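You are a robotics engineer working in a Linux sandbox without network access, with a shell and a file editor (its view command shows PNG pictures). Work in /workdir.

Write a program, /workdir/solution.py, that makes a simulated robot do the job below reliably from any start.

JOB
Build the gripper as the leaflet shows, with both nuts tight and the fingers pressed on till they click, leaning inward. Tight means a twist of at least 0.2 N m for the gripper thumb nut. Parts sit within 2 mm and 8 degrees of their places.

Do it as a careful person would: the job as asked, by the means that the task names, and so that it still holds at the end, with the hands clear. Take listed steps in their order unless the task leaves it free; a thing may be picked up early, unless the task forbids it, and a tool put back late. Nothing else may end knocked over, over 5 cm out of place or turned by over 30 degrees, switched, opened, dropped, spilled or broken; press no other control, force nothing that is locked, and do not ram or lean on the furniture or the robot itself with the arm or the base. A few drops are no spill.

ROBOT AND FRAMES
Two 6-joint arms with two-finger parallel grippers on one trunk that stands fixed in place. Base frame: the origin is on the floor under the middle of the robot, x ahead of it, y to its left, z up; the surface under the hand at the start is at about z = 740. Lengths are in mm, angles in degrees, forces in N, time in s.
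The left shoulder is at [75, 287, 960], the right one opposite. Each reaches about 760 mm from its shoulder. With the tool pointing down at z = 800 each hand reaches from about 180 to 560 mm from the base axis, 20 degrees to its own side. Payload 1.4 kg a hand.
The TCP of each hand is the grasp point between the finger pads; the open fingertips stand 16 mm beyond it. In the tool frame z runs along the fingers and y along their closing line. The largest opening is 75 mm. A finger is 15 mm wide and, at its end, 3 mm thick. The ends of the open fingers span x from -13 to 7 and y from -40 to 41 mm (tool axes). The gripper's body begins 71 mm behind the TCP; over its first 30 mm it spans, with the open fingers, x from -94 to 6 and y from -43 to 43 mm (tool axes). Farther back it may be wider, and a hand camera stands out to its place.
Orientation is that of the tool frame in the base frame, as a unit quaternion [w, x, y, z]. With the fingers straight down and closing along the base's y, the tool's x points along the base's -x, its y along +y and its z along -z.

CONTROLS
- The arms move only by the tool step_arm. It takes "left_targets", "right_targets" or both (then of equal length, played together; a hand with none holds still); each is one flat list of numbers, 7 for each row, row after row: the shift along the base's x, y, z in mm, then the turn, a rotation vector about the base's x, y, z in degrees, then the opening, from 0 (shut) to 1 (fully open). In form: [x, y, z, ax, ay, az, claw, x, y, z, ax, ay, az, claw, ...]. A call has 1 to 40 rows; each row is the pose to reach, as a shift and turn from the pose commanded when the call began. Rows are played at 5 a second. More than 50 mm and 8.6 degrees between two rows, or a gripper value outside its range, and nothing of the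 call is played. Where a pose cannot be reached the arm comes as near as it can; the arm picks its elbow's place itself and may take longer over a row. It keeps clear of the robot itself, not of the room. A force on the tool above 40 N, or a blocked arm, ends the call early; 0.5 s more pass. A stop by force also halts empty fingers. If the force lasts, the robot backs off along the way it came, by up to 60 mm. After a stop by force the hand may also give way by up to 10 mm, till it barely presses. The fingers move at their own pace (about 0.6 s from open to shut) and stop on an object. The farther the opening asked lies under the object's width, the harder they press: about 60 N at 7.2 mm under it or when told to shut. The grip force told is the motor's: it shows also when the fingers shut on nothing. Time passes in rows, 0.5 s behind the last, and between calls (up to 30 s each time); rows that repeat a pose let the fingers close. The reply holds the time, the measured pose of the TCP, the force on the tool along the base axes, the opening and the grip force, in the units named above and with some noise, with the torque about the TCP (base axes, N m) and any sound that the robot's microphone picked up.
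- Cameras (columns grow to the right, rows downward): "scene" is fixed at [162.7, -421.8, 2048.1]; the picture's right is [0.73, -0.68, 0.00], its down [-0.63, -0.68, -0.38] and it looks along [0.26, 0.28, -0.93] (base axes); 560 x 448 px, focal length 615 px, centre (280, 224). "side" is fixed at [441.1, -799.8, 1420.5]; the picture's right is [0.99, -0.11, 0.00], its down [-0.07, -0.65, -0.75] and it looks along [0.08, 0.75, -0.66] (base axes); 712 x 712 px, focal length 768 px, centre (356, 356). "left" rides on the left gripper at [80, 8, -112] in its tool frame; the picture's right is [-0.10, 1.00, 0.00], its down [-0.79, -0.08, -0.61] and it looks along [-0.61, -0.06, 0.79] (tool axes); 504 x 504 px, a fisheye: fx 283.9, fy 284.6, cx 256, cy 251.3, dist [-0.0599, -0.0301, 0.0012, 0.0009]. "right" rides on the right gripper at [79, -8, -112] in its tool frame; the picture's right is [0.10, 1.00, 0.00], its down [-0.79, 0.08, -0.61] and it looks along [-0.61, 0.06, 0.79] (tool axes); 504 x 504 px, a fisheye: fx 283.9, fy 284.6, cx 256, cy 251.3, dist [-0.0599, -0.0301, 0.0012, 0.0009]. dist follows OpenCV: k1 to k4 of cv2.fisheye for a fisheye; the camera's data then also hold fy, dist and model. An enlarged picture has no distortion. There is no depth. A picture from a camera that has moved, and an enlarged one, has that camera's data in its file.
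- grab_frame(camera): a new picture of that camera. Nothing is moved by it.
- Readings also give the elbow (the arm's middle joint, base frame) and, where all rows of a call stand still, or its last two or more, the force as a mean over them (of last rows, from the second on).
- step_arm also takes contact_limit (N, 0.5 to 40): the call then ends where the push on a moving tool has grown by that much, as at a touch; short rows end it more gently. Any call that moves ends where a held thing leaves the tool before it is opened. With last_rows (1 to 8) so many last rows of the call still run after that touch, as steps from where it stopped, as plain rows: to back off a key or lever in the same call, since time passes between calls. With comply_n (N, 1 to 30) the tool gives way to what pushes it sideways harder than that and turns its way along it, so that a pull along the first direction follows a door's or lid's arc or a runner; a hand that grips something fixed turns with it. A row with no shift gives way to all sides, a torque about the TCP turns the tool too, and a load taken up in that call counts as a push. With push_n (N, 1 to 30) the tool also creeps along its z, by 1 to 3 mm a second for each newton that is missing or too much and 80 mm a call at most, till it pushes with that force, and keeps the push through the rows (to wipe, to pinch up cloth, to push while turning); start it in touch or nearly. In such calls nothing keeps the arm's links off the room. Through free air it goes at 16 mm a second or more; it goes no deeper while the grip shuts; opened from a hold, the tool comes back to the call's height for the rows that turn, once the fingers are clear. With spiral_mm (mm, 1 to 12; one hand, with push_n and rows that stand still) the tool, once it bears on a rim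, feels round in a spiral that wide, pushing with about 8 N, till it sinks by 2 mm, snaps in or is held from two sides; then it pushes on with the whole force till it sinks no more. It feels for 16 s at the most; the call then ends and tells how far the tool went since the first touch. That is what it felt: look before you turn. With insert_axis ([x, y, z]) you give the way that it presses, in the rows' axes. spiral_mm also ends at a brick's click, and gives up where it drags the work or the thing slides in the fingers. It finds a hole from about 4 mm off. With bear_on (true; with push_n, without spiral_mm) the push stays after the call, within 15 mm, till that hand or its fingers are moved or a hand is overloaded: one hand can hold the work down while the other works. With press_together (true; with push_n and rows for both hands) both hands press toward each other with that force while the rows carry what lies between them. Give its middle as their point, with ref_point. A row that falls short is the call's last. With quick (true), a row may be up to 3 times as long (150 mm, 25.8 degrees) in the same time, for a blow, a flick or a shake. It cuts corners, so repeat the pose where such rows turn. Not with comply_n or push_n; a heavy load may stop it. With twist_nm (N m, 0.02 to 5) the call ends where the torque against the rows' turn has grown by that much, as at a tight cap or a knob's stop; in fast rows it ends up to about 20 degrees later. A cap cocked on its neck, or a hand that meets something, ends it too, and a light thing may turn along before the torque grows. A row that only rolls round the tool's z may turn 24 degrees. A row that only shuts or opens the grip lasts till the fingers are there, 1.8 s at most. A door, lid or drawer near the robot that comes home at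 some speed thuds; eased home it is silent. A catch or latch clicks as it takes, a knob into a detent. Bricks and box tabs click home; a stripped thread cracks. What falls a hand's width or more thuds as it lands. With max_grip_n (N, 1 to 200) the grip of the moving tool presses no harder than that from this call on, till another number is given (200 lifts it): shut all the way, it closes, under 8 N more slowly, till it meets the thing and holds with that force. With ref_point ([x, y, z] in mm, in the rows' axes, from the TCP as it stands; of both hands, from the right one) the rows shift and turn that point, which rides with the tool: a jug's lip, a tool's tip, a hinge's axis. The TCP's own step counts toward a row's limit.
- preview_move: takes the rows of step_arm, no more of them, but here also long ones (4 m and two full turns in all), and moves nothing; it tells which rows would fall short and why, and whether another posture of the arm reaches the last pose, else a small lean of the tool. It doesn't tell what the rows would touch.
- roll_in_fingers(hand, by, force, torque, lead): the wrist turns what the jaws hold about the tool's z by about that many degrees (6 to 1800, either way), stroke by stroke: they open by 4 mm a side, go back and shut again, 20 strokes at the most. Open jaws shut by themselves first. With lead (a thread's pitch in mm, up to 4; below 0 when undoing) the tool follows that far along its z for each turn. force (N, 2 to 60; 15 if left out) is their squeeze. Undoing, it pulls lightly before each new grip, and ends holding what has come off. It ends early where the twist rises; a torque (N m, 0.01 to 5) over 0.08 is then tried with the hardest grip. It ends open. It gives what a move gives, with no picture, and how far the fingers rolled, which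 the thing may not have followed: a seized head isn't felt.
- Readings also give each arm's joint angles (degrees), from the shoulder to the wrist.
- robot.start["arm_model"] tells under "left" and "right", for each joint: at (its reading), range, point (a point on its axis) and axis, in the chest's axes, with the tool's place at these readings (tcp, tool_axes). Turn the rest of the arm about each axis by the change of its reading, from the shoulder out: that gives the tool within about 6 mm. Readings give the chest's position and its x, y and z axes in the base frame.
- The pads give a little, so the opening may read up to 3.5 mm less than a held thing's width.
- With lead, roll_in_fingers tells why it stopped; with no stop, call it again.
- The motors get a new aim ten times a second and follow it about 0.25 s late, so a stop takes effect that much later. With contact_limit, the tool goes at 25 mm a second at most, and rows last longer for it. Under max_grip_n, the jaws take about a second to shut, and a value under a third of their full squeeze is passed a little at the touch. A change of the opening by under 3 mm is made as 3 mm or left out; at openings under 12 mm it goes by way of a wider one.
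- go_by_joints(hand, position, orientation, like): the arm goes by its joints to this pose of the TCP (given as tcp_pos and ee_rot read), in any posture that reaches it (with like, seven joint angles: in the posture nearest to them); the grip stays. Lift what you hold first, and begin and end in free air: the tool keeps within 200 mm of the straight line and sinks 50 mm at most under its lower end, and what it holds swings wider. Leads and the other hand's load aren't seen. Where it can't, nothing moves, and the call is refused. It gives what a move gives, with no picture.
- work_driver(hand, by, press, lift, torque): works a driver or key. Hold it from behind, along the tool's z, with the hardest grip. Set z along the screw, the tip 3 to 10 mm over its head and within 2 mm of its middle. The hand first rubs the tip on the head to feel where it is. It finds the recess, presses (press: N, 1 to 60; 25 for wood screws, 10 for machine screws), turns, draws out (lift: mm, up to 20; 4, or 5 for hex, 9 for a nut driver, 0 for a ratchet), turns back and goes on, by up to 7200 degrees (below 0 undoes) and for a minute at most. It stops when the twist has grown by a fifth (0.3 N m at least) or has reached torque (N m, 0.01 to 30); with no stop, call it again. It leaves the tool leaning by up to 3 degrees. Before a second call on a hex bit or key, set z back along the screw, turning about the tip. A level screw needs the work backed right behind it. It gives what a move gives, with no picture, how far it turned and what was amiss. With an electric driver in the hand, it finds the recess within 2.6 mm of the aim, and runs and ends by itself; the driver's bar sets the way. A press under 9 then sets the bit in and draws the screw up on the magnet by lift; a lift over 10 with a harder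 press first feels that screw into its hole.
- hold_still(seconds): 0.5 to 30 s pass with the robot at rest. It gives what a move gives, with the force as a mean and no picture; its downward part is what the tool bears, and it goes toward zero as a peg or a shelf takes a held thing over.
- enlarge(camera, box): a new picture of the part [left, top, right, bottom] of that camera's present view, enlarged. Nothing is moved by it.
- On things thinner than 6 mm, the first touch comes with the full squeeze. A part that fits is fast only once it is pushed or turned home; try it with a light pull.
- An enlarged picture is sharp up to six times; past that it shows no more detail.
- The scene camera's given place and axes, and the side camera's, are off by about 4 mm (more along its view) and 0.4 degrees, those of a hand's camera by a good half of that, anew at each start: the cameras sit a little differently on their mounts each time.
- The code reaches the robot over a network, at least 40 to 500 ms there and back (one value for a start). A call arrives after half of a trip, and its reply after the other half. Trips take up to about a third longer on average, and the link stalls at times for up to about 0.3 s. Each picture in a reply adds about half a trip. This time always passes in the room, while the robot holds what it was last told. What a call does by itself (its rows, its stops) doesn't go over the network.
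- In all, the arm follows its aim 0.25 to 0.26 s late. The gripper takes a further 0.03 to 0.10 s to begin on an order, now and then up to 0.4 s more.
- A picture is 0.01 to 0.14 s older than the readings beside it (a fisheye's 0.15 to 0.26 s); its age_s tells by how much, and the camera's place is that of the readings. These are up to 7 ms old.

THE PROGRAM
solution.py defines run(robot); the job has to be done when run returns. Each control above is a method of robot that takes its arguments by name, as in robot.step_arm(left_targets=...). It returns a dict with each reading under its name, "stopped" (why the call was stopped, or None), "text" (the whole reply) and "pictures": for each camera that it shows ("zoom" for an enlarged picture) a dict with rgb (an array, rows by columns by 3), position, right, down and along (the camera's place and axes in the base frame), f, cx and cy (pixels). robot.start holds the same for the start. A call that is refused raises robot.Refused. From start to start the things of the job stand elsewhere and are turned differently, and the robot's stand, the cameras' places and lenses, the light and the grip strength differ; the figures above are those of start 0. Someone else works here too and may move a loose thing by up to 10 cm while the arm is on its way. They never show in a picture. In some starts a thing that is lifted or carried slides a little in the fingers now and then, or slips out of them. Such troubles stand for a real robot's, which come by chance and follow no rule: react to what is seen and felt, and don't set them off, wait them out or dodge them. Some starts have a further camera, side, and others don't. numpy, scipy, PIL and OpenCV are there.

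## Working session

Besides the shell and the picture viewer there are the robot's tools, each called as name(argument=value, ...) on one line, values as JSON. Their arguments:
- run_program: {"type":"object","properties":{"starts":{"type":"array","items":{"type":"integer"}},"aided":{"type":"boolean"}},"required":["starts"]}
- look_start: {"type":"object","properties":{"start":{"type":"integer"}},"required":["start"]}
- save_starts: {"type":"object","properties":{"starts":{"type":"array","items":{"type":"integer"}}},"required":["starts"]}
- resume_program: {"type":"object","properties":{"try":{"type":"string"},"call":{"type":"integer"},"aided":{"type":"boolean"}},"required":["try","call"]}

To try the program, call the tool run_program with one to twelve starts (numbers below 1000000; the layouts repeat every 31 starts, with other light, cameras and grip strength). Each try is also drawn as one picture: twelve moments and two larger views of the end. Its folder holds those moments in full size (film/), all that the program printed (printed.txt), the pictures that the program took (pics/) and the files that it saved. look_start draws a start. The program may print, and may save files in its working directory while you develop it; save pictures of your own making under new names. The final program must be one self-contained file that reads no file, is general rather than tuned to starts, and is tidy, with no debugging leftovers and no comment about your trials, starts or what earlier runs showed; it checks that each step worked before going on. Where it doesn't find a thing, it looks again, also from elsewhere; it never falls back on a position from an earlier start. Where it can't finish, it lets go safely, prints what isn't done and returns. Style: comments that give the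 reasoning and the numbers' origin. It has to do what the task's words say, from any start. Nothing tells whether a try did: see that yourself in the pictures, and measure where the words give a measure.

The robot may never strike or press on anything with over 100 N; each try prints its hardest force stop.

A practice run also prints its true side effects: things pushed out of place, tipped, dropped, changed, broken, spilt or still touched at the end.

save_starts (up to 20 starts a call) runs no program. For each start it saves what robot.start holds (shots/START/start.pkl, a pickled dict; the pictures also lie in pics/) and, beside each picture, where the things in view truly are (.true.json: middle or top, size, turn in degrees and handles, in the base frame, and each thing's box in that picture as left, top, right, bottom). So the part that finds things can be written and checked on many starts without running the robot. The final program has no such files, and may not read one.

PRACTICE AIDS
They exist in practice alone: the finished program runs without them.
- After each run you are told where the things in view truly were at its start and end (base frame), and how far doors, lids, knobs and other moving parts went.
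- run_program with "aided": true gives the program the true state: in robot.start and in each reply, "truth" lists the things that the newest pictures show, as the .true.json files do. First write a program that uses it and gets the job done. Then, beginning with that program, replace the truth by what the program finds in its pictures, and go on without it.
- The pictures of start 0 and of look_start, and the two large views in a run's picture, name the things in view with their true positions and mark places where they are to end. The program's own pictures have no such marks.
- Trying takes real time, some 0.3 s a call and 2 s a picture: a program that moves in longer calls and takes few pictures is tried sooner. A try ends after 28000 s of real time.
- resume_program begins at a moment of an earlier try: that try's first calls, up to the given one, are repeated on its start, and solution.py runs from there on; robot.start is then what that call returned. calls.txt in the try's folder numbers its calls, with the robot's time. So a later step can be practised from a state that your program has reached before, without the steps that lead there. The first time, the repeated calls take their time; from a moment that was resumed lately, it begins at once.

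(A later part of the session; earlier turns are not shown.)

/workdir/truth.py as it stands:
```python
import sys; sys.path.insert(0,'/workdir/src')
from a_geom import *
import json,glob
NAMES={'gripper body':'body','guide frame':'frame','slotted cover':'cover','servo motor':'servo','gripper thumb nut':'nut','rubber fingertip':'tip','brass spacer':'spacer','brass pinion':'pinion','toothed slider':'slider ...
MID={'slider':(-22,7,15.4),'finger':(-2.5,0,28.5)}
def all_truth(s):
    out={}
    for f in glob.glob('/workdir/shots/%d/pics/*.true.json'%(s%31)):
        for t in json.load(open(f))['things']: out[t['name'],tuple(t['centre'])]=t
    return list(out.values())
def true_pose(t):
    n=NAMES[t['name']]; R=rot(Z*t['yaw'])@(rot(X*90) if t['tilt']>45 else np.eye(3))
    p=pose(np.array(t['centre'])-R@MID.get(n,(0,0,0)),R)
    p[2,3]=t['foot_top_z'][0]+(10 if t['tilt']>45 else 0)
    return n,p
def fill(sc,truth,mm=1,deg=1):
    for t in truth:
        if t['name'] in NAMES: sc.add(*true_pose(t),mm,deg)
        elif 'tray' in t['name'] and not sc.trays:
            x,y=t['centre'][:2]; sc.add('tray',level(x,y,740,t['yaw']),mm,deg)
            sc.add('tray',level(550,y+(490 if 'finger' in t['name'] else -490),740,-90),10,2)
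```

```bash
cd /workdir; ls; wc -l src/*.py dev.py solution.py; cat solution.py; cat dev.py
```

```text
__pycache__
an1.py
an2.py
an3.py
an4.py
an5.py
an6.py
an7.py
an8.py
an9.py
cal11.pkl
cal38.pkl
dev.py
devarm.py
dimfit.py
dims1.py
dims2.py
dims3.py
jl.py
jp.py
kin0.py
lg.sh
lv.sh
mont.py
o1.txt
o2.txt
ov.sh
pics
rect_leaf.py
runs
shots
solution.py
src
start0
t1.py
t2.py
t3.py
t4.py
t5.py
t6.py
truth.py
vz.py
vz2.py
  102 src/a_geom.py
  188 src/b_shape.py
  231 src/c_view.py
   86 src/d_parts.py
   79 src/e_kin.py
   86 src/f_belief.py
  230 src/g_arm.py
   98 src/h_grasp.py
  122 src/i_scene.py
  189 src/j_plan.py
  202 src/k_skill.py
   57 src/l_job.py
  106 dev.py
   40 solution.py
 1816 total
import sys; sys.path.insert(0,'/workdir')
from dev import *
def push(arm,n,rows=5,**k):
    way=gap(arm.chain.forward(arm.q),arm.chain.forward(arm.joints_for(shifted(arm.pose,-3*Z))))[:3]
    p0=arm.pose
    r=arm.robot.step_arm(**{arm.hand+'_targets':[0,0,0,0,0,0,arm.opening/75]*rows},push_n=n,insert_axis=[float(v) for v in unit(way)],**k)
    arm.read(r); arm.aim=arm.q.copy(); note('PUSH',n,k,'moved',gap(p0,arm.pose),'F',r[arm.hand+'_wrist_force'],r['stopped'],[l for l in r['text'].split('\n') if not l.startswith(('left_','right_','chest','time'))][:3])
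@guarded
def run(robot):
    sc=restore(robot,'013_start0',780)
    body=named(sc,'body')[0]
    nut=named(sc,'nut')[0]; arm=sc.arms[1]
    seat=lambda: body.pose@level(66,0,74.6)
    alikes=list(nut.kind.alike)
    arm,goal=bring(sc,nut,[seat()@a for a in alikes],14)
    best=None
    for a in alikes:
        t=seat()@a@inv(nut.local); t2=turned(t,-Z*150,seat()[:3,3])
        c=max(arm.strain(t),arm.strain(t2),arm.strain(turned(t,-Z*75,seat()[:3,3])))
        c=c+abs(arm.chain.inverse(turned(t,-Z*75,seat()[:3,3]))[0][5])/100
        if best is None or c<best[0]: best=(c,a)
    a=best[1]
    def tool(h): return shifted(seat()@a@inv(nut.local),Z*h)
    def see():
        sight(sc,arm,nut,body,seat()[:3,3]+Z*14); note('seen',gap(seat(),nut.pose)[:3]); true_gap(nut); true_gap(body)
    travel(sc,arm,tool(40)); survey_body(sc,arm,body); check_grip(sc,arm,nut)
    arm.approach(tool(21),0.6); see()
    arm.approach(tool(18),0.5)
    push(arm,2); nut.blur(doubts(0.3,0.3,1.5,1,1,0.01)); see()
    STATE['verbose']=True
    nut.hand_over(body,nut.pose,np.zeros((6,6)),doubts(0.3,0.3,1,0.3,0.3,0.01)); arm.held_width=None
    for k in range(6):
        p0=arm.pose
        r=robot.roll_in_fingers(hand='right',by=720,force=30,torque=0.35,lead=1.25); arm.read(r); arm.aim=arm.q.copy(); arm.opening=arm.width
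        note('ROLL',gap(p0,arm.pose),arm.width,r['stopped'],[l for l in r['text'].split('\n') if not l.startswith(('left_','right_','chest','time'))][:4])
        nut.blur(doubts(0.1,0.1,2,0.1,0.1,0.01))
        try: survey_body(sc,arm,body); spot(sc,arm,nut)
        except Trouble as e: note(e)
        note('seen',gap(seat(),nut.pose)[:3],'tool',gap(seat(),arm.pose)[:3],tilt_of(arm.pose)); true_gap(nut); true_gap(body)
        if 'twist' in r['text'] and 'no stop' not in r['text']: pass
"""Development harness: logging, overlays, checkpoints."""
import sys, os, time, pickle, traceback
os.environ.setdefault('OMP_NUM_THREADS','1'); os.environ.setdefault('OPENBLAS_NUM_THREADS','1')
sys.path.insert(0,'/workdir/src'); sys.path.insert(0,'/workdir')
import importlib, glob
MODS=[importlib.import_module(os.path.basename(f)[:-3]) for f in sorted(glob.glob('/workdir/src/[a-z]_*.py'))]
globals().update({k:v for k,v in vars(MODS[-1]).items() if not k.startswith('__')})
import truth as TR
cv2.setNumThreads(1)
np.set_printoptions(precision=2,suppress=True,linewidth=200)
STATE={'calls':0,'t0':time.time(),'pic':0,'time':0,'truth':None,'log':None}
def fmt(w):
    if isinstance(w,(float,np.floating)): return '%.2f'%w
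    if isinstance(w,np.ndarray): return '['+' '.join('%.2f'%v for v in w.ravel())+']'
    return str(w)
def note(*words):
    if STATE['log'] is None: STATE['log']=open('log.txt','a')
    STATE['log'].write('%d t%.0f r%.0f '%(STATE['calls'],STATE['time'],time.time()-STATE['t0'])+' '.join(map(fmt,words))+'\n'); STATE['log'].flush()
for m in MODS: m.note=note
class Proxy:
    def __init__(s,robot): s.__dict__['robot']=robot; s.__dict__['start']=robot.start; s.__dict__['Refused']=robot.Refused
    def __getattr__(s,name):
        f=getattr(s.robot,name)
        def call(**k):
            r=f(**k); STATE['calls']+=1; STATE['time']=r.get('time_s',STATE['time'])
            if r.get('truth'): STATE['truth']=r['truth']
            for line in r['text'].split('\n'):
                if any(w in line.lower() for w in('sound','click','thud','crack','heard')): note('  SOUND',line[:200],[k for k in r if 'sound' in k])
            if r.get('stopped'): note('  STOP',r['stopped'])
            return r
        return call
def overlay(picture,where,parts,screens,name,label=''):
    im=cv2.cvtColor(picture.rgb,cv2.COLOR_RGB2BGR).copy(); e=Edges(picture,where,parts,screens)
    if len(e):
        px,_=e.project(where); sure=e.match(where,1.3)[2]
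        for p,s in zip(px,sure): cv2.circle(im,tuple(int(round(v*4)) for v in p),4,(0,255,0) if s>0.3 else (255,0,255),-1,cv2.LINE_AA,2)
    cv2.putText(im,label,(4,im.shape[0]-8),0,0.6,(0,255,255),2)
    os.makedirs('ov',exist_ok=True); cv2.imwrite('ov/%s.jpg'%name,im)
_measure=Scene.measure
def measure(self,camera,pictures,thing,company=(),stray=None,*a,**k):
    before=inv(camera.pose)@thing.pose@pose(thing.shape.middle); t=time.process_time()
    fit=_measure(self,camera,pictures,thing,company,stray,*a,**k)
    after=inv(camera.pose)@thing.pose@pose(thing.shape.middle); STATE['pic']+=1
    R=camera.pose[:3,:3]; g=gap(before,after); g=np.r_[R@g[:3],R@g[3:]]
    rates=self.relation(camera,thing)[1]; Rt=thing.pose[:3,:3]; sd=np.sqrt(np.diag(Rt@rates[:3]@self.belief.cov@rates[:3].T@Rt.T))
    note('  m%d'%STATE['pic'],thing.name,'+%d'%len(company),'held' if isinstance(thing.parent,Arm) else '', 'q %.2f n %d'%(fit.quality,fit.count) if fit else 'NONE','d',g,'sd',sd,'cpu %.1f'%(time.process_time()-t))
    to=inv(camera.pose); parts=[(t.shape,inv(after)@to@t.pose) for t in (thing,*company)]
    screens=[(t.shape,to@t.pose) for t in self.things if t is not thing and t not in company]
    if isinstance(camera.parent,Arm): screens+=[(s,to@p) for s,p in hand_shapes(camera.parent.pose,camera.parent.width)[:-1]]
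    overlay(pictures[0],after,parts,screens,'%04d'%STATE['pic'],'%d %s %s'%(STATE['pic'],thing.name,'%.2f'%fit.quality if fit else 'NONE'))
    return fit
Scene.measure=measure
_play=Arm.play
def play(self,*a,**k):
    p0=self.pose; aim0=self.chain.forward(self.aim)
    try: return _play(self,*a,**k)
    finally:
        with open('joints.txt','a') as f: f.write('%d %d %.2f '%(STATE['calls'],self.side,STATE['time'])+' '.join('%.3f'%v for v in (*self.q,*self.aim,*self.reply[self.hand+'_wrist_force'],*self.reply[self.hand+'_wrist_torque']))+'\n')
        if STATE.get('verbose',True):
            p=self.pose; note('    ',self.hand[0],'at',p[:3,3],'moved',gap(p0,p),'aim+',gap(aim0,self.chain.forward(self.aim))[:3],'lead',gap(self.chain.forward(self.q),self.chain.forward(self.aim))[:3],'w %.1f'%self.width,'F',np.array(self.reply[self.hand+'_wrist_force']),'T',np.array(self.reply[self.hand+'_wrist_torque']))
Arm.play=play
class Pick(pickle.Pickler):
    def persistent_id(s,o):
        if isinstance(o,Proxy): return 'robot'
        if isinstance(o,Kind): return 'kind:'+o.name
        if isinstance(o,Shape):
            for n,sh in SHAPES.items():
                if sh is o: return 'shape:'+n
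def checkpoint(obj,label=''):
    os.makedirs('ck',exist_ok=True)
    with open('ck/%05d.pkl'%STATE['calls'],'wb') as f: Pick(f).dump((obj,{k:STATE[k] for k in('calls','pic','time')}))
    note('CHECKPOINT',STATE['calls'],label)
def restore(robot,run,call):
    class Un(pickle.Unpickler):
        def persistent_load(s,p):
            return robot if p=='robot' else KINDS[p[5:]] if p.startswith('kind:') else SHAPES[p[6:]]
    obj,st=Un(open('/workdir/runs/%s/ck/%05d.pkl'%(run,call),'rb')).load(); STATE.update(st); return obj
def layout_of(robot):
    """Which of the saved layouts this start is (by the arms' start poses)."""
    best=[]
    for t in robot.start['truth']:
        if t['name']=='gripper body': c=np.array(t['centre'])
    for s in range(31):
        b=[t for t in TR.all_truth(s) if t['name']=='gripper body'][0]; best.append(norm(np.array(b['centre'])-c)+abs(wrap(b['yaw']-[t for t in robot.start['truth'] if t['name']=='gripper body'][0]['yaw'])))
    return int(np.argmin(best))
def true_gap(thing):
    """Nearest true thing of that name against the belief."""
    best=None
    for t in STATE['truth'] or []:
        if TR.NAMES.get(t['name'])==thing.name:
            d=norm(np.array(t['centre'])-apply(thing.pose,thing.shape.middle))
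            if best is None or d<best[0]: best=(d,t)
    if best: note('  TRUTH',thing.name,best[1]['centre'],'yaw',best[1]['yaw'],'tilt',best[1]['tilt'],'z',best[1]['foot_top_z'],'belief',apply(thing.pose,thing.shape.middle),'yaw',yaw_of(thing.pose),'tilt',angle_between(thing.pose[:3,2],Z))
def mark(scene,label): checkpoint(scene,label)
for m in MODS: m.mark=mark
def aided_scene(robot):
    sc=Scene(robot); s=layout_of(robot); note('layout',s)
    TR.fill(sc,TR.all_truth(s),0.6,1.0); return sc
def named(sc,name,parent=False): return [t for t in sc.things if t.name==name and (parent is False or t.parent is parent)]
def guarded(f):
    def run(robot):
        try: f(Proxy(robot))
        except Exception as e:
            note('EXC',traceback.format_exc()); print(traceback.format_exc()[-600:])
        note('END'); print('calls',STATE['calls'],'real %.0f'%(time.time()-STATE['t0']),'cpu %.0f'%time.process_time())
    return run
```

```bash
cd /workdir; cat src/a_geom.py src/b_shape.py src/c_view.py
```

```text
from itertools import product

import cv2
import numpy as np
from scipy.linalg import block_diag
from scipy.spatial import ConvexHull
from scipy.spatial.transform import Rotation

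# ---------------------------------------------------------------------------------------------
# Rigid poses: 4 x 4 matrices in mm. Angles are in degrees wherever they are written down.
# ---------------------------------------------------------------------------------------------
X, Y, Z = np.eye(3)


def rot(vector):
    """The turn about a vector by its length in degrees."""
    return cv2.Rodrigues(np.radians(np.asarray(vector, float)))[0]


def rotvec(matrix):
    return np.degrees(Rotation.from_matrix(matrix[:3, :3]).as_rotvec())


def pose(place=(0, 0, 0), turn=None):
    out = np.eye(4)
    out[:3, 3] = place
    if turn is not None:
        out[:3, :3] = turn
    return out


def level(x, y, z, yaw=0.0):
    return pose((x, y, z), rot(Z * yaw))


def inv(p):
    return pose(-p[:3, :3].T @ p[:3, 3], p[:3, :3].T)


def apply(p, points):
    return np.asarray(points, float) @ p[:3, :3].T + p[:3, 3]


def shifted(p, by):
    return pose(p[:3, 3] + by, p[:3, :3])


def turned(p, vector, about):
    """The pose after a turn about a point."""
    turn = rot(vector)
    return pose(about + turn @ (p[:3, 3] - about), turn @ p[:3, :3])


def norm(v):
    return float(np.linalg.norm(v))


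def unit(v):
    return v / np.maximum(np.linalg.norm(v, axis=-1, keepdims=True), 1e-12)


def wrap(angle, period=360.0):
    return (angle + period / 2) % period - period / 2


def yaw_of(p):
    return float(np.degrees(np.arctan2(p[1, 0], p[0, 0])))


def angle_between(a, b):
    return float(np.degrees(np.arccos(np.clip(unit(a) @ unit(b), -1, 1))))


def gap(a, b):
    """From pose a to pose b: the shift (mm) and the turn (degrees), in the outer frame's axes."""
    return np.r_[b[:3, 3] - a[:3, 3], rotvec(b[:3, :3] @ a[:3, :3].T)]


def moved(p, by):
    """The reverse of gap."""
    return pose(p[:3, 3] + by[:3], rot(by[3:]) @ p[:3, :3])


def displaced(by, about=np.zeros(3)):
    """The motion that turns by by[3:] about a point and then shifts by by[:3]."""
    turn = rot(by[3:])
    return pose(by[:3] + about - turn @ about, turn)


def carried(p):
    """Maps a small displacement of the frame p, in its own axes, to the outer frame's."""
    out = np.zeros((6, 6))
    out[:3, :3] = out[3:, 3:] = p[:3, :3]
    out[:3, 3:] = np.radians(np.cross(p[:3, 3], p[:3, :3].T)).T
    return out


def doubts(*sigmas):
    """The covariance of independent errors."""
    return np.diag(np.square(np.array(sigmas, float)))


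from a_geom import *
# ---------------------------------------------------------------------------------------------
# Shapes: convex prisms, less convex holes. A shape knows its edges, to be fitted to pictures,
# and its volume, to tell what it hides and what it would touch.
# ---------------------------------------------------------------------------------------------
class Solid:
    """The convex hull of some corners."""

    def __init__(self, corners):
        self.corners = np.array(corners, float)
        planes = np.unique(np.round(ConvexHull(self.corners).equations, 5), axis=0)
        self.normals, self.offsets = planes[:, :3], -planes[:, 3]

    def depth(self, points):
        """How far points lie inside; negative outside."""
        return np.min(self.offsets - points @ self.normals.T, -1)

    def crossing(self, start, ways, grow):
        """Where the rays start + t * ways enter and leave the solid, grown by so many mm."""
        rate = ways @ self.normals.T
        rate = np.where(np.abs(rate) < 1e-9, 1e-9, rate)
        t = (self.offsets + grow - self.normals @ start) / rate
        return np.where(rate < 0, t, -np.inf).max(1), np.where(rate > 0, t, np.inf).min(1)

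    def edges(self, pitch):
        """Rows of [point, tangent, normal, other normal, radius, side]. side is +-1 for the two
        outlines of a cylinder, whose point lies on the axis, and 0 for a true edge."""
        on_face = np.abs(self.corners @ self.normals.T - self.offsets) < 0.01
        rows = []
        for i, j in zip(*np.triu_indices(len(self.corners), 1)):
            faces = self.normals[on_face[i] & on_face[j]]
            if len(faces) == 2:
                rows += edge_rows(self.corners[i], self.corners[j], *faces, pitch)
        return np.array(rows)


def edge_rows(a, b, n1, n2, pitch, radius=0.0, side=0):
    count = max(1, int(round(norm(b - a) / pitch + 0.01)))
    return [np.r_[a + s * (b - a), unit(b - a), n1, n2, radius, side]
            for s in (np.arange(count) + 0.5) / count]


class Prism(Solid):
    """A convex outline (counter-clockwise) drawn out from z0 to z1.

    corner and fillet are the radii of its upright and of its level edges; frame places it."""

    def __init__(self, outline, z0, z1, corner=0.0, fillet=0.0, frame=np.eye(4), is_round=False):
        super().__init__(apply(frame, [[*p, z] for z in (z0, z1) for p in outline]))
        self.outline, self.z0, self.z1 = np.array(outline, float), z0, z1
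        self.corner, self.fillet, self.frame, self.is_round = corner, fillet, frame, is_round

    def edges(self, pitch):
        ring = np.c_[self.outline, np.zeros(len(self.outline))]
        sides = np.cross(unit(np.roll(ring, -1, 0) - ring), Z)
        low, high = Z * (self.z0 + self.fillet), Z * (self.z1 - self.fillet)
        rows = []
        for i, (a, b, n) in enumerate(zip(ring, np.roll(ring, -1, 0), sides)):
            trim = unit(b - a) * self.corner
            for z, up in ((self.z0, -Z), (self.z1, Z)):
                rows += edge_rows(a + trim + Z * z, b - trim + Z * z, n, up, pitch, self.fillet)
            if not self.is_round:
                rows += edge_rows(a + low, a + high, sides[i - 1], n, pitch, self.corner)
        if self.is_round:
            middle = ring.mean(0)
            radius = sides[0] @ (ring[0] - middle)
            for side in (-1, 1):
                rows += edge_rows(middle + low, middle + high, X, X, pitch, radius, side)
        rows = np.array(rows)
        rows[:, :3] = apply(self.frame, rows[:, :3])
        rows[:, 3:12] = (rows[:, 3:12].reshape(-1, 3) @ self.frame[:3, :3].T).reshape(-1, 9)
        return rows


def box(x0, x1, y0, y1, z0, z1, corner=0.0, fillet=0.0, frame=np.eye(4)):
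    return Prism([[x0, y0], [x1, y0], [x1, y1], [x0, y1]], z0, z1, corner, fillet, frame)


def cylinder(x, y, diameter, z0, z1, fillet=0.0):
    count = int(np.clip(2 * diameter, 16, 40))
    angles = np.arange(count) * 2 * np.pi / count
    radius = diameter / 2 / np.cos(np.pi / count)
    outline = np.c_[x + radius * np.cos(angles), y + radius * np.sin(angles)]
    return Prism(outline, z0, z1, 0.0, fillet, is_round=True)


class Shape:
    """seams are prisms whose level edges show as lines on a flat face."""

    def __init__(self, solids, holes=(), seams=(), pitch=2.0):
        self.solids, self.holes = list(solids), list(holes)
        self.corners = np.vstack([s.corners for s in self.solids])
        self.middle = (self.corners.min(0) + self.corners.max(0)) / 2
        self.half = np.ptp(self.corners, axis=0) / 2
        self.radius = np.linalg.norm(self.corners - self.middle, axis=1).max()
        rows = np.vstack([p.edges(pitch) for p in self.solids + self.holes])
        of_hole = np.arange(len(rows)) >= sum(len(p.edges(pitch)) for p in self.solids)
        # Round a true edge, matter fills clearly more or clearly less than half of a small circle.
        angles = np.radians(np.arange(2.5, 360, 5))
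        across = np.cross(rows[:, 3:6], rows[:, 6:9])
        probes = rows[:, None, :3] + 0.2 * (np.cos(angles)[:, None] * rows[:, None, 6:9]
                                            + np.sin(angles)[:, None] * across[:, None])
        filled = self.contains(probes).mean(1)
        is_outline = rows[:, 13] != 0
        keep = np.where(is_outline, ~of_hole, (np.abs(filled - 0.5) > 0.04) & (filled % 1 > 0))
        sharp = ~is_outline & (of_hole | (filled > 0.5))
        rows[sharp, 12] = 0
        rows = np.c_[rows, sharp][keep]
        for seam in seams:
            lines = seam.edges(pitch)
            lines = lines[np.abs(lines[:, 9:12] @ seam.frame[:3, 2]) > 0.9]
            rows = np.vstack([rows, np.c_[lines, np.ones(len(lines))]])
        self.points, self.tangents, self.n1, self.n2 = np.split(rows[:, :12], 4, 1)
        self.radii, self.side, self.sharp = rows[:, 12], rows[:, 13], rows[:, 14] > 0
        self.skin = self.points[self.side == 0]
        # A hole's walls are those of its faces that have matter behind them.
        self.walls = []
        for hole in self.holes:
            middle = hole.corners.mean(0)
            behind = middle + hole.normals * (hole.offsets - hole.normals @ middle + 0.2)[:, None]
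            is_wall = self.contains(behind)
            self.walls.append((hole.normals[is_wall], hole.offsets[is_wall]))

    def contains(self, points):
        inside = np.any([s.depth(points) > 0 for s in self.solids], 0)
        for hole in self.holes:
            inside &= hole.depth(points) < 0
        return inside

    def distance(self, points):
        """How far points lie outside, at least; negative inside."""
        outside = np.min([-s.depth(points) for s in self.solids], 0)
        for normals, offsets in self.walls:
            outside = np.maximum(outside, np.min(offsets - points @ normals.T, -1))
        return outside

    def hides(self, eye, points, grow=-0.3):
        """Which of the points can't be seen from the eye; both are in the shape's frame."""
        ways = points - eye
        hidden = np.zeros(len(points), bool)
        to_middle = self.middle - eye
        near = np.linalg.norm(np.cross(unit(ways), to_middle), axis=1) < self.radius + grow + 1
        if not near.any():
            return hidden
        ways = ways[near]
        voids = [hole.crossing(eye, ways, max(grow, 0) + 0.3) for hole in self.holes]
        for solid in self.solids:
            enter, leave = solid.crossing(eye, ways, grow)
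            enter, leave = np.maximum(enter, 0), np.minimum(leave, 1)
            blocked = enter < leave
            for void_enter, void_leave in voids:
                blocked &= (enter < void_enter) | (leave > void_leave)
            hidden[near] |= blocked
        return hidden

    def edge_points(self, eye):
        """Where each edge shows to an eye, where it would if not rounded, and if it faces the eye."""
        view = unit(eye - self.points)
        facing1, facing2 = np.sum(view * self.n1, 1), np.sum(view * self.n2, 1)
        grazing = unit(np.cross(self.tangents, view))
        outward = unit(self.n1 + self.n2)
        is_round = self.side != 0
        sign = np.where(is_round, self.side, np.sign(np.sum(grazing * outward, 1)))
        is_outline = is_round | ((facing1 > 0) != (facing2 > 0))
        # A rounded edge is a cylinder: its outline lies where the view grazes it.
        to_axis = outward / np.sum(outward * self.n1, 1, keepdims=True) * ~is_round[:, None]
        way = np.where(is_outline[:, None], grazing * sign[:, None], outward)
        points = self.points + self.radii[:, None] * (way - to_axis)
        faces = is_round | self.sharp | (np.maximum(facing1, facing2) > 0.02)
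        return points, np.where(is_round[:, None], points, self.points), faces


def clearance(these, those, enough=10.0):
    """The least gap between two lists of (shape, pose), or enough if it is wider."""
    least = enough
    for a, at_a in these:
        for b, at_b in those:
            b_in_a = inv(at_a) @ at_b
            if norm(apply(b_in_a, b.middle) - a.middle) > a.radius + b.radius + least:
                continue
            for one, other, place in ((a, b, b_in_a), (b, a, inv(b_in_a))):
                points = apply(place, other.skin)
                points = points[np.all(np.abs(points - one.middle) < one.half + least, 1)]
                if len(points):
                    least = min(least, one.distance(points).min())
    return least


from b_shape import *
# ---------------------------------------------------------------------------------------------
# Pictures, and the fit of shapes to the edges in them
# ---------------------------------------------------------------------------------------------
class Picture:
    """A picture with its lens. Points are given to it in the camera's frame (right, down, along)."""

    def __init__(self, data):
        self.rgb = np.asarray(data["rgb"])
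        self.size = np.array(self.rgb.shape[1::-1])
        axes = np.c_[data["right"], data["down"], data["along"]]
        self.told = pose(data["position"], Rotation.from_matrix(axes).as_matrix())
        self.focal = np.array([data["f"], data.get("fy", data["f"])], float)
        # The given centre counts from the picture's corner, pixel numbers from a pixel's middle.
        self.centre = np.array([data["cx"], data["cy"]], float) - 0.5
        self.dist = data.get("dist")
        self.is_fisheye = data.get("model") == "fisheye"
        self._tones, self._maps = None, {}

    def project(self, points):
        flat = points[..., :2] / np.maximum(points[..., 2:], 1e-3)
        if self.is_fisheye:
            radius = np.maximum(np.linalg.norm(flat, axis=-1, keepdims=True), 1e-9)
            angle = np.arctan(radius)
            flat = flat / radius * angle * np.polyval([*self.dist[::-1], 1], angle ** 2)
        return flat * self.focal + self.centre

    def shows(self, pixels, margin=3):
        inside = np.all((pixels >= margin) & (pixels <= self.size - 1 - margin), -1)
        if self.is_fisheye:      # its picture is round
            inside &= np.linalg.norm((pixels - self.centre) / self.focal, axis=-1) < 0.9
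        return inside

    def rays(self, pixels):
        """For a picture without distortion."""
        flat = (np.asarray(pixels, float) - self.centre) / self.focal
        return np.concatenate([flat, np.ones_like(flat[..., :1])], -1)

    @property
    def tones(self):
        """Brightness and two colour differences. The offset of 25 keeps the grain of dark parts
        down where a slope is taken as a share of the brightness."""
        if self._tones is None:
            r, g, b = cv2.split(self.rgb.astype(np.float32))
            tones = cv2.merge([(r + g + b) / 3 + 25, 0.8 * (r - g), 0.8 * (b - g)])
            self._tones = cv2.GaussianBlur(tones, (0, 0), 0.7)
        return self._tones

    def edge_maps(self, shrink):
        """For eight directions, how sure an edge across it is (0 to 1), in the shrunk picture."""
        if shrink not in self._maps:
            small = cv2.resize(self.tones, None, fx=1 / shrink, fy=1 / shrink,
                               interpolation=cv2.INTER_AREA)
            gx, gy = (cv2.Sobel(small, cv2.CV_32F, *d, scale=1 / 8) for d in ((1, 0), (0, 1)))
            xx, xy, yy = ((a * b).sum(2) / small[..., 0] ** 2
                          for a, b in ((gx, gx), (gx, gy), (gy, gy)))
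            maps = []
            for angle in np.arange(8) * np.pi / 8:
                c, s = np.float32(np.cos(angle)), np.float32(np.sin(angle))
                across = np.sqrt(np.maximum(c * c * xx + 2 * c * s * xy + s * s * yy, 0))
                along = np.sqrt(np.maximum(s * s * xx - 2 * c * s * xy + c * c * yy, 0))
                step = np.maximum(across - 1.5 * along, 0)
                sure = step ** 2 / (step ** 2 + 0.02 ** 2)
                # Less what is usual round there: a patch full of edges matches nothing in special.
                maps.append(cv2.GaussianBlur(sure, (0, 0), 0.7) - 0.7 * cv2.blur(sure, (11, 11)))
            self._maps[shrink] = np.array(maps)
        return self._maps[shrink]

    def find_edges(self, pixels, normals, reach):
        """The peaks of the colour's slope along each normal, within reach pixels:
        their offsets and strengths (0 to 1), both of shape (points, candidates)."""
        steps = np.arange(-reach - 2, reach + 3, dtype=np.float32)
        tangents = normals[:, ::-1] * [1, -1]
        profile = 0
        for aside in (-1.5, 0, 1.5):
            at = (pixels + aside * tangents)[:, None] + steps[:, None] * normals[:, None]
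            profile = profile + cv2.remap(self.tones, at.astype(np.float32), None, cv2.INTER_LINEAR,
                                          borderMode=cv2.BORDER_REPLICATE) / 3
        slope = np.linalg.norm(profile[:, 2:] - profile[:, :-2], axis=2) / 2
        before, here, after = slope[:, :-2], slope[:, 1:-1], slope[:, 2:]
        is_peak = (here > before) & (here >= after)
        offsets = steps[2:-2] + 0.5 * (before - after) / np.minimum(before - 2 * here + after, -1e-6)
        here = here / profile[:, 2:-2, 0]
        strengths = here ** 2 / (here ** 2 + 0.015 ** 2) * (0.6 + 0.4 * here / (here + 0.08))
        return np.where(is_peak, offsets, 0), strengths * is_peak


class Edges:
    """The edges of some shapes that a picture should show.

    parts is a list of (shape, pose) in one frame, which lies at where in the camera's frame.
    screens, in the camera's frame, only hide; they are grown by margin, being less sure."""

    def __init__(self, picture, where, parts, screens=(), margin=1.0, most=500):
        eye = inv(where)[:3, 3]
        found = []
        for number, (shape, place) in enumerate(parts):
            points, keen, faces = shape.edge_points(apply(inv(place), eye))
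            found.append(np.c_[apply(place, points), shape.tangents @ place[:3, :3].T,
                               apply(place, keen), np.full(len(points), number),
                               np.arange(len(points))][faces])
        found = np.vstack(found)
        ahead = apply(where, found[:, :3])
        found = found[picture.shows(picture.project(ahead)) & (ahead[:, 2] > 20)
                      & (unit(ahead)[:, 2] > 0.35)]
        found = found[np.linspace(0, len(found) - 1, min(len(found), 2 * most)).astype(int)]
        self.in_frame = len(found)
        for group, frame, grow in ((parts, np.eye(4), -0.3), (screens, where, margin)):
            for shape, place in group:
                back = inv(place) @ frame
                found = found[~shape.hides(apply(back, eye), apply(back, found[:, 6:9]), grow)]
        # An edge seen nearly end on gives no direction.
        found = found[np.abs(np.sum(unit(found[:, :3] - eye) * found[:, 3:6], 1)) < 0.97]
        self.picture, self.points, self.tangents = picture, found[:, :3], found[:, 3:6]
        self.part, self.index = found[:, 9], found[:, 10]

    def __len__(self):
        return len(self.points)

    def project(self, where):
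        """Their pixels and their normals in the picture."""
        pixels = self.picture.project(apply(where, self.points))
        along = self.picture.project(apply(where, self.points + 0.1 * self.tangents)) - pixels
        return pixels, unit(along[:, ::-1] * [1, -1])

    def rates(self, where, normals, about):
        """Pixels along the normals for each mm and degree that the shapes move in their frame."""
        pixels = self.picture.project(apply(where, self.points))
        per_mm = np.stack([np.sum((self.picture.project(apply(where, self.points + 0.01 * axis))
                                   - pixels) * normals, 1) / 0.01 for axis in (X, Y, Z)], 1)
        return np.c_[per_mm, np.radians(np.cross(self.points - about, per_mm))]

    def match(self, where, spread):
        """For each edge, the offset in pixels to the picture's edge that is likely the same,
        when they are some spread pixels apart, and how much to trust it (0 to 1)."""
        pixels, normals = self.project(where)
        offsets, strengths = self.picture.find_edges(pixels, normals, int(np.ceil(2.5 * spread)))
        odds = strengths * np.exp(-0.5 * (offsets / spread) ** 2)
        total = odds.sum(1)
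        offset = (odds * offsets).sum(1) / np.maximum(total, 1e-9)
        return offset, total / (total + 0.15), odds.max(1), normals

    def shift_scores(self, where, shrink, reach):
        """How well the edges match at each shift of up to reach pixels of the shrunk picture."""
        pixels, normals = self.project(where)
        maps = np.pad(self.picture.edge_maps(shrink), ((0, 0), (reach, reach), (reach, reach)))
        cells = np.round((pixels + 0.5) / shrink - 0.5).astype(int)
        cells = np.clip(cells, 0, np.array(maps.shape[:0:-1]) - 2 * reach - 1)
        channels = np.round(np.arctan2(normals[:, 1], normals[:, 0]) / (np.pi / 8)).astype(int) % 8
        windows = np.lib.stride_tricks.sliding_window_view(maps, (2 * reach + 1,) * 2, (1, 2))
        return windows[channels, cells[:, 1], cells[:, 0]].mean(0)


class Fit:
    """A pose found in pictures. quality (0 to 1) is the share of its edges that were found."""

    def __init__(self, where, offset, information, quality, count):
        self.where, self.offset, self.information = where, offset, information
        self.quality, self.count = quality, count


def refine(pictures, where, parts, screens, doubt, about, offset=np.zeros(6), spreads=(4, 3, 2, 1.3)):
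    """Pulls the parts onto the pictures' edges. The pictures are of one camera at one place.

    doubt is the 6 x 6 covariance of the parts' displacement from where, about that point."""
    prior = np.linalg.inv(doubt)
    information, quality = np.zeros((6, 6)), np.zeros(1)
    for number, spread in enumerate(spreads):
        if number in (0, len(spreads) - 1):
            now = where @ displaced(offset, about)
            seen = [e for e in (Edges(p, now, parts, screens) for p in pictures) if len(e) >= 6]
        for _ in range(2 if seen else 0):
            now = where @ displaced(offset, about)
            information, pull, quality = np.zeros((6, 6)), np.zeros(6), []
            for edges in seen:
                miss, trust, sure, normals = edges.match(now, spread)
                rates = edges.rates(now, normals, about)
                # Neighbours on an edge share their errors, so many points count as some 60.
                trust = trust * min(1.0, 60 / len(edges)) / (0.4 * spread) ** 2
                information += rates.T @ (rates * trust[:, None])
                pull += rates.T @ (miss * trust)
                quality.append(sure)
            offset = offset + 1.2 * np.linalg.solve(information + prior, pull - prior @ offset)
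            quality = np.concatenate(quality)
    return Fit(where @ displaced(offset, about), offset, information, float(quality.mean()),
               len(quality))


def locate(pictures, where, parts, screens, doubt, about, tries=3):
    """Like refine, but first searches all that the doubt allows, in the first picture."""
    picture = pictures[0]
    edges = Edges(picture, where, parts, screens, most=150)
    if len(edges) < 6:
        return Fit(where, np.zeros(6), np.zeros((6, 6)), 0.0, 0)
    # What each of six independent one-sigma displacements does in the picture: a shift of the
    # whole, which is searched at once, and a rest, whose largest two ways are tried step by step.
    root = np.linalg.cholesky(doubt)
    flow = np.stack([edges.rates(where, np.tile(axis, (len(edges), 1)), about) @ root
                     for axis in np.eye(2)], 1)
    shift = flow.mean(0)
    unshift = shift.T @ np.linalg.inv(shift @ shift.T + 0.25 * np.eye(2))
    rest = (flow @ (np.eye(6) - unshift @ shift)).reshape(-1, 6) / np.sqrt(len(edges))
    _, sizes, ways = np.linalg.svd(rest, full_matrices=False)
    pixels, _ = edges.project(where)
    span = 3 * np.linalg.norm(shift, axis=1).max()
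    shrink = int(np.clip(round(max(span / 30, np.ptp(pixels, axis=0).max() / 110)), 1, 5))
    reach = int(np.clip(span / shrink + 2, 3, 45))
    cells = np.stack(np.meshgrid(*[np.arange(-reach, reach + 1)] * 2), -1) * shrink
    counts = [int(min(limit, 2.6 * size / (1.3 * shrink))) for size, limit in zip(sizes, (6, 2))]
    peaks = []
    for a in np.arange(-counts[0], counts[0] + 1) * 2.6 / (counts[0] + 0.5):
        for b in np.arange(-counts[1], counts[1] + 1) * 2.6 / (counts[1] + 0.5):
            base = (np.eye(6) - unshift @ shift) @ (a * ways[0] + b * ways[1])
            sigmas = base + cells @ unshift.T
            scores = edges.shift_scores(where @ displaced(root @ base, about), shrink, reach)
            scores = (scores - 0.004 * np.sum(sigmas ** 2, -1)).astype(np.float32)
            is_peak = scores >= cv2.dilate(scores, np.ones((5, 5)))
            for k in np.argsort(-scores[is_peak])[:2]:
                peaks.append((scores[is_peak][k], sigmas[is_peak][k]))
    peaks.sort(key=lambda peak: -peak[0])
    starts = []
    for score, sigmas in peaks:
        apart = [np.sqrt(np.mean((flow @ (sigmas - other)) ** 2)) for other in starts]
        if len(starts) < tries and score > 0.7 * peaks[0][0] and min(apart, default=99) > 2.5 * shrink:
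            starts.append(sigmas)
    spreads = (2 * shrink + 2, 1.5 * shrink + 1.5, shrink + 1, 2, 1.3)
    fits = [refine(pictures, where, parts, screens, doubt, about, root @ sigmas, spreads)
            for sigmas in starts or [np.zeros(6)]]
    return max(fits, key=lambda fit: fit.quality - 0.003 * fit.offset @ np.linalg.solve(doubt, fit.offset))
```

```bash
cd /workdir; cat src/d_parts.py src/e_kin.py src/f_belief.py
```

```text
from c_view import *
# ---------------------------------------------------------------------------------------------
# The kit. Sizes in mm, measured by fitting these shapes to enlarged pictures of the parts.
# Each frame has z up as the part is built in, with its origin in the part's underside.
# ---------------------------------------------------------------------------------------------
STUD_X = 66.0
TOOTH_PITCH = np.pi * 1.5      # module 1.5: the pinion has 16 teeth and is 27 mm across


def plate(height, holes):
    """The guide frame and the cover share the body's outline and its two stud holes."""
    for_studs = [cylinder(x, 0, 8.8, 0, height) for x in (-STUD_X, STUD_X)]
    return Shape([box(-76, 76, -29, 29, 0, height, 4, 0.3)], holes + for_studs, pitch=3)


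def slider():
    """Its origin lies under the post; the rack runs toward -x."""
    teeth = [Prism([[x - 1.7, 13.87], [x - 0.5, 10.5], [x + 0.5, 10.5], [x + 1.7, 13.87]], 0, 10)
             for x in -9.55 - TOOTH_PITCH * np.arange(9)]
    return Shape([box(-7, 7, -8, 13.87, 0, 10), box(-51, 7, 13.87, 22, 0, 10),
                  box(-6.6, 6.6, -7, 7, 10, 17.8, 0.8, 0.8),
                  box(-5.4, 5.4, -6, 6, 17.8, 30.8, 1, 1)] + teeth, pitch=1.5)


def pinion():
    tooth = [[9.6, -1.55], [13.4, -0.52], [13.4, 0.52], [9.6, 1.55]]
    teeth = [Prism(tooth, 0, 10, frame=level(0, 0, 0, 22.5 * k)) for k in range(16)]
    return Shape([cylinder(0, 0, 20.25, 0, 10)] + teeth, [cylinder(0, 0, 6.3, 0, 10)], pitch=2.5)


def finger():
    """Its origin lies under the socket; it leans toward -x."""
    on_edge = pose(turn=np.c_[X, Z, -Y])
    bend = [[-9, 20], [9, 20], [-2, 36], [-14, 36], [-14, 30]]
    return Shape([box(-9, 9, -10, 10, 0, 20, 0.4, 0.3), Prism(bend, -10, 10, 0, 0.3, on_edge),
                  box(-11, -5, -7, 7, 36, 57, 1, 1)],
                 seams=[box(-9, 9, -10, 10, 14.1, 14.11)], pitch=1.5)


SHAPES = {
    "body": Shape([box(-76, 76, -29, 29, 8, 40, 4, 0.3), cylinder(0, 0, 83.8, 0.3, 7.3, 0.8)]
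                  + [cylinder(x, 0, 7.85, 40, 88.3, 1.6) for x in (-STUD_X, STUD_X)],
                  [box(-30.4, 10.4, -10.4, 10.4, 16, 40)], pitch=3),
    "servo": Shape([box(-20, 20, -10, 10, 0, 35.7, 1, 1), cylinder(10, 0, 5.8, 35.7, 52, 1.5)],
                   seams=[box(-20.1, 20.1, -10.1, 10.1, 12.3, 24.2, 1)]),
    "spacer": Shape([cylinder(0, 0, 16, 0, 12, 0.5)], [cylinder(0, 0, 8.8, 0, 12)]),
    "frame": plate(16.5, [box(-41, 41, -22.4, 22.4, 6, 16.5), cylinder(0, 0, 9, 0, 6)]),
    "pinion": pinion(),
    "slider": slider(),
    "cover": plate(5.8, [box(x, x + 29.6, -7.5, 7.5, 0, 5.8) for x in (-41.6, 12)]),
    "nut": Shape([cylinder(0, 0, 25.3, 4, 14), cylinder(0, 0, 14, 0, 4)],
                 [cylinder(0, 0, 9.6, 9, 14)]),
    "finger": finger(),
    "tip": Shape([box(-6.5, 6.5, -10.4, 10.4, 0, 26.2, 1.5, 1.2)], pitch=1.5),
    "tray": Shape([box(-120, 120, -125, 125, 0, 12, 10, 1)],
                  [box(-117, 117, -122, 122, 4, 12, 8)], pitch=6),
}

# The robot's hand in its tool frame, measured the same way.
MOST_OPENING = 75.0
JAW_END = 16.0       # the jaws end this far beyond the TCP
PAD_X = -1.0         # the middle of their ends


def jaw(side, sections, pitch):
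    """Sections are (z, back x, front x, thickness); the pad lies in y = 0."""
    rings = [[[x, side * y, z] for x in (back, front) for y in (0, thick)]
             for z, back, front, thick in sections]
    return Shape([Solid(a + b) for a, b in zip(rings, rings[1:])], pitch=pitch)


JAW_SECTIONS = [(JAW_END, -5.8, 5.4, 2.65), (-10.6, -26.3, 6.3, 7.4), (-50, -51.7, 6.3, 23.6)]
JAWS = {side: jaw(side, JAW_SECTIONS, 2) for side in (-1, 1)}
JAW_ROOTS = {side: jaw(side, [(-44, -48, 7, 21), (-58, -94, 7, 25), (-71, -94, 7, 25)], 12)
             for side in (-1, 1)}
PALM = Shape([box(-94, 8, -50, 50, -105, -62), box(-94, -10, -34, 34, -200, -105)], pitch=12)
CAMERA_ARM = Shape([box(70, 104, -24, 24, -137, -102), box(-10, 70, -12, 12, -138, -112)], pitch=12)


def hand_shapes(tool, opening):
    """The hand as a list of (shape, pose)."""
    jaws = [(shapes[side], tool @ pose(Y * side * opening / 2))
            for shapes in (JAWS, JAW_ROOTS) for side in (-1, 1)]
    return jaws + [(PALM, tool), (CAMERA_ARM, tool)]


from d_parts import *
# ---------------------------------------------------------------------------------------------
# The arm's kinematics as its motors read it, from robot.start["arm_model"]
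# ---------------------------------------------------------------------------------------------
JOINTS = [0, 1, 3, 4, 5, 6]      # the third of the seven listed joints is fixed


class Chain:
    """Base yaw, three parallel pitch joints, a wrist swing and a roll."""

    def __init__(self, start, hand):
        model = start["arm_model"][hand]
        chest = np.array(start["chest position"], float).round()
        self.at = np.array(model["at"], float)[JOINTS]
        self.limits = np.array(model["range"], float)[JOINTS]
        self.points = np.array(model["point"], float)[JOINTS] + chest
        self.axes = unit(np.array(model["axis"], float)[JOINTS])
        turn = Rotation.from_matrix(np.array(model["tool_axes"]).T).as_matrix()
        self.tool = pose(model["tcp"] + chest, turn)
        self.shoulder = np.r_[self.points[0, :2], self.points[1, 2]]
        self.wrist = self.points[5] + self.axes[5] * (self.axes[5] @ (self.points[4] - self.points[5]))

    def links(self, q, flaws=np.zeros((7, 6))):
        """The poses of the six links (on their joints, with the base's axes at the start) and of
        the tool. flaws displaces each of them."""
        motion, out = np.eye(4), []
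        for j in range(6):
            turn = rot(flaws[j, 3:]) @ rot(self.axes[j] * (q[j] - self.at[j]))
            out.append(motion @ pose(self.points[j] + flaws[j, :3]))
            motion = out[-1] @ pose(-turn @ self.points[j], turn)
        return out + [motion @ self.tool @ displaced(flaws[6])]

    def forward(self, q):
        return self.links(q)[-1]

    def jacobian(self, links, at):
        """How the frame at moves, in its own axes, for each degree of a joint."""
        back = inv(at)
        return np.stack([carried(back @ link)[:, 3:] @ axis
                         for link, axis in zip(links, self.axes)], 1)

    def inverse(self, tools):
        """For one tool pose or many: the joint angles, with the elbow up, and how far the elbow
        is bent (0 where the pose is out of reach)."""
        up, pitch, swing, roll = self.axes[[0, 1, 4, 5]]
        motion = tools @ inv(self.tool)
        wrist = motion[..., :3, :3] @ self.wrist + motion[..., :3, 3] - self.shoulder
        ahead = np.cross(pitch, Z)
        heading = np.arctan2(wrist[..., 1], wrist[..., 0])
        ahead_now = np.stack([np.cos(heading), np.sin(heading), 0 * heading], -1)
        roll_now = motion[..., :3, :3] @ roll
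        aside = np.sum(roll_now * np.cross(Z, ahead_now), -1)
        swung = (np.arcsin(np.clip(aside, -1, 1)) - np.arcsin(roll @ pitch)) \
            * np.sign(np.cross(swing, roll) @ pitch)

        # In the arm's plane, points are complex numbers and a pitch is a factor of length 1.
        def in_plane(v, ahead=ahead):
            return np.sum(v * ahead, -1) - 1j * v[..., 2]

        upper, elbow, lower = (in_plane(p - self.shoulder) for p in self.points[1:4])
        pitched = in_plane(roll_now, ahead_now) / in_plane(roll)
        pitched = pitched / np.maximum(np.abs(pitched), 1e-9)
        span = in_plane(wrist, ahead_now) - pitched * in_plane(self.wrist - self.points[3]) - upper
        a, b = elbow - upper, lower - elbow
        bend = np.arccos(np.clip((np.abs(span) ** 2 - abs(a) ** 2 - abs(b) ** 2)
                                 / (2 * abs(a * b)), -1, 1))
        at_elbow = bend - np.angle(b / a)
        at_shoulder = np.angle(span / (a + b * np.exp(1j * at_elbow)))
        swing_now = pitched * in_plane(swing)
        swing_now = swing_now.real[..., None] * ahead_now - swing_now.imag[..., None] * Z
        rolled = motion[..., :3, :3] @ swing
        changes = [(heading - np.arctan2(ahead[1], ahead[0])) * up[2], at_shoulder, at_elbow,
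                   np.angle(pitched) - at_shoulder - at_elbow, swung,
                   np.arctan2(np.sum(np.cross(swing_now, rolled) * roll_now, -1),
                              np.sum(swing_now * rolled, -1))]
        middle = self.limits.mean(1)
        return wrap(self.at + np.degrees(np.stack(changes, -1)) - middle) + middle, np.degrees(bend)


from e_kin import *
# ---------------------------------------------------------------------------------------------
# What is known only roughly (the arms' flaws, the cameras' mounts, the things' places) is held in
# one extended Kalman filter, so that every picture improves all that it bears on.
# ---------------------------------------------------------------------------------------------
class Belief:
    def __init__(self):
        self.mean, self.cov = np.zeros(0), np.zeros((0, 0))

    def add(self, doubt):
        """Makes room for more unknowns and tells where they are."""
        first = len(self.mean)
        self.mean, self.cov = np.r_[self.mean, np.zeros(len(doubt))], block_diag(self.cov, doubt)
        return slice(first, len(self.mean))

    def fade(self, span, kept, doubt):
        """Some unknowns have drifted: a share of their values is kept, and doubt is added."""
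        kept = np.broadcast_to(kept, len(doubt))
        self.mean[span] *= kept
        self.cov[span] *= kept[:, None]
        self.cov[:, span] *= kept
        self.cov[span, span] += doubt

    def replace(self, span, rates, doubt):
        """Some unknowns give way to new ones, which depend on all the old ones by these rates."""
        shared = rates @ self.cov
        self.cov[span], self.cov[:, span] = shared, shared.T
        self.cov[span, span] = shared @ rates.T + doubt
        self.mean[span] = 0

    def learn(self, relation, noise, fit):
        """Takes in a fit. relation() gives the expected pose in the camera's frame and its rates."""
        before = self.mean.copy()
        for _ in range(3):
            where, rates = relation()
            doubt = rates @ self.cov @ rates.T + noise
            gain = self.cov @ np.linalg.solve(doubt, rates).T
            miss = gap(np.eye(4), inv(where) @ fit.where)
            self.mean = before + gain @ (miss + rates @ (self.mean - before))
        left = np.linalg.inv(np.linalg.inv(doubt) + fit.information)
        self.cov = self.cov - gain @ (doubt - left) @ gain.T
        self.cov = (self.cov + self.cov.T) / 2


class Frame:
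    """A pose that rides with a parent (None: the room) and is known within some doubt."""

    def __init__(self, belief, parent, local, doubt):
        self.belief, self.span = belief, belief.add(doubt)
        self.parent, self.nominal = parent, local

    def put(self, parent, local, doubt):
        self.parent, self.nominal = parent, local
        self.belief.fade(self.span, 0.0, doubt)

    def hand_over(self, parent, place, kept, doubt):
        """It now lies at that place of the room and rides with another parent. kept maps its old
        error against that parent to the new one, and doubt is added, both in the room's axes."""
        axes = carried(pose(turn=place[:3, :3]))
        rates = self.rates(place) - (parent.rates(place) if parent else 0)
        self.belief.replace(self.span, axes.T @ kept @ axes @ rates, axes.T @ doubt @ axes)
        self.parent, self.nominal = parent, inv(parent.pose) @ place if parent else place

    def in_own_axes(self, doubt, about):
        """A doubt that is given in the room's axes, with its turns about a point of the room."""
        rates = carried(inv(self.pose) @ pose(about))
        return rates @ doubt @ rates.T

    def blur(self, doubt):
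        self.belief.fade(self.span, 1.0, doubt)

    @property
    def local(self):
        return self.nominal @ displaced(self.belief.mean[self.span])

    @property
    def pose(self):
        return self.parent.pose @ self.local if self.parent else self.local

    def rates(self, at):
        """How a frame that rides with this one, and now lies at that pose, moves with the unknowns."""
        out = self.parent.rates(at) if self.parent else np.zeros((6, len(self.belief.mean)))
        out[:, self.span] += carried(inv(at) @ self.pose)
        return out
```

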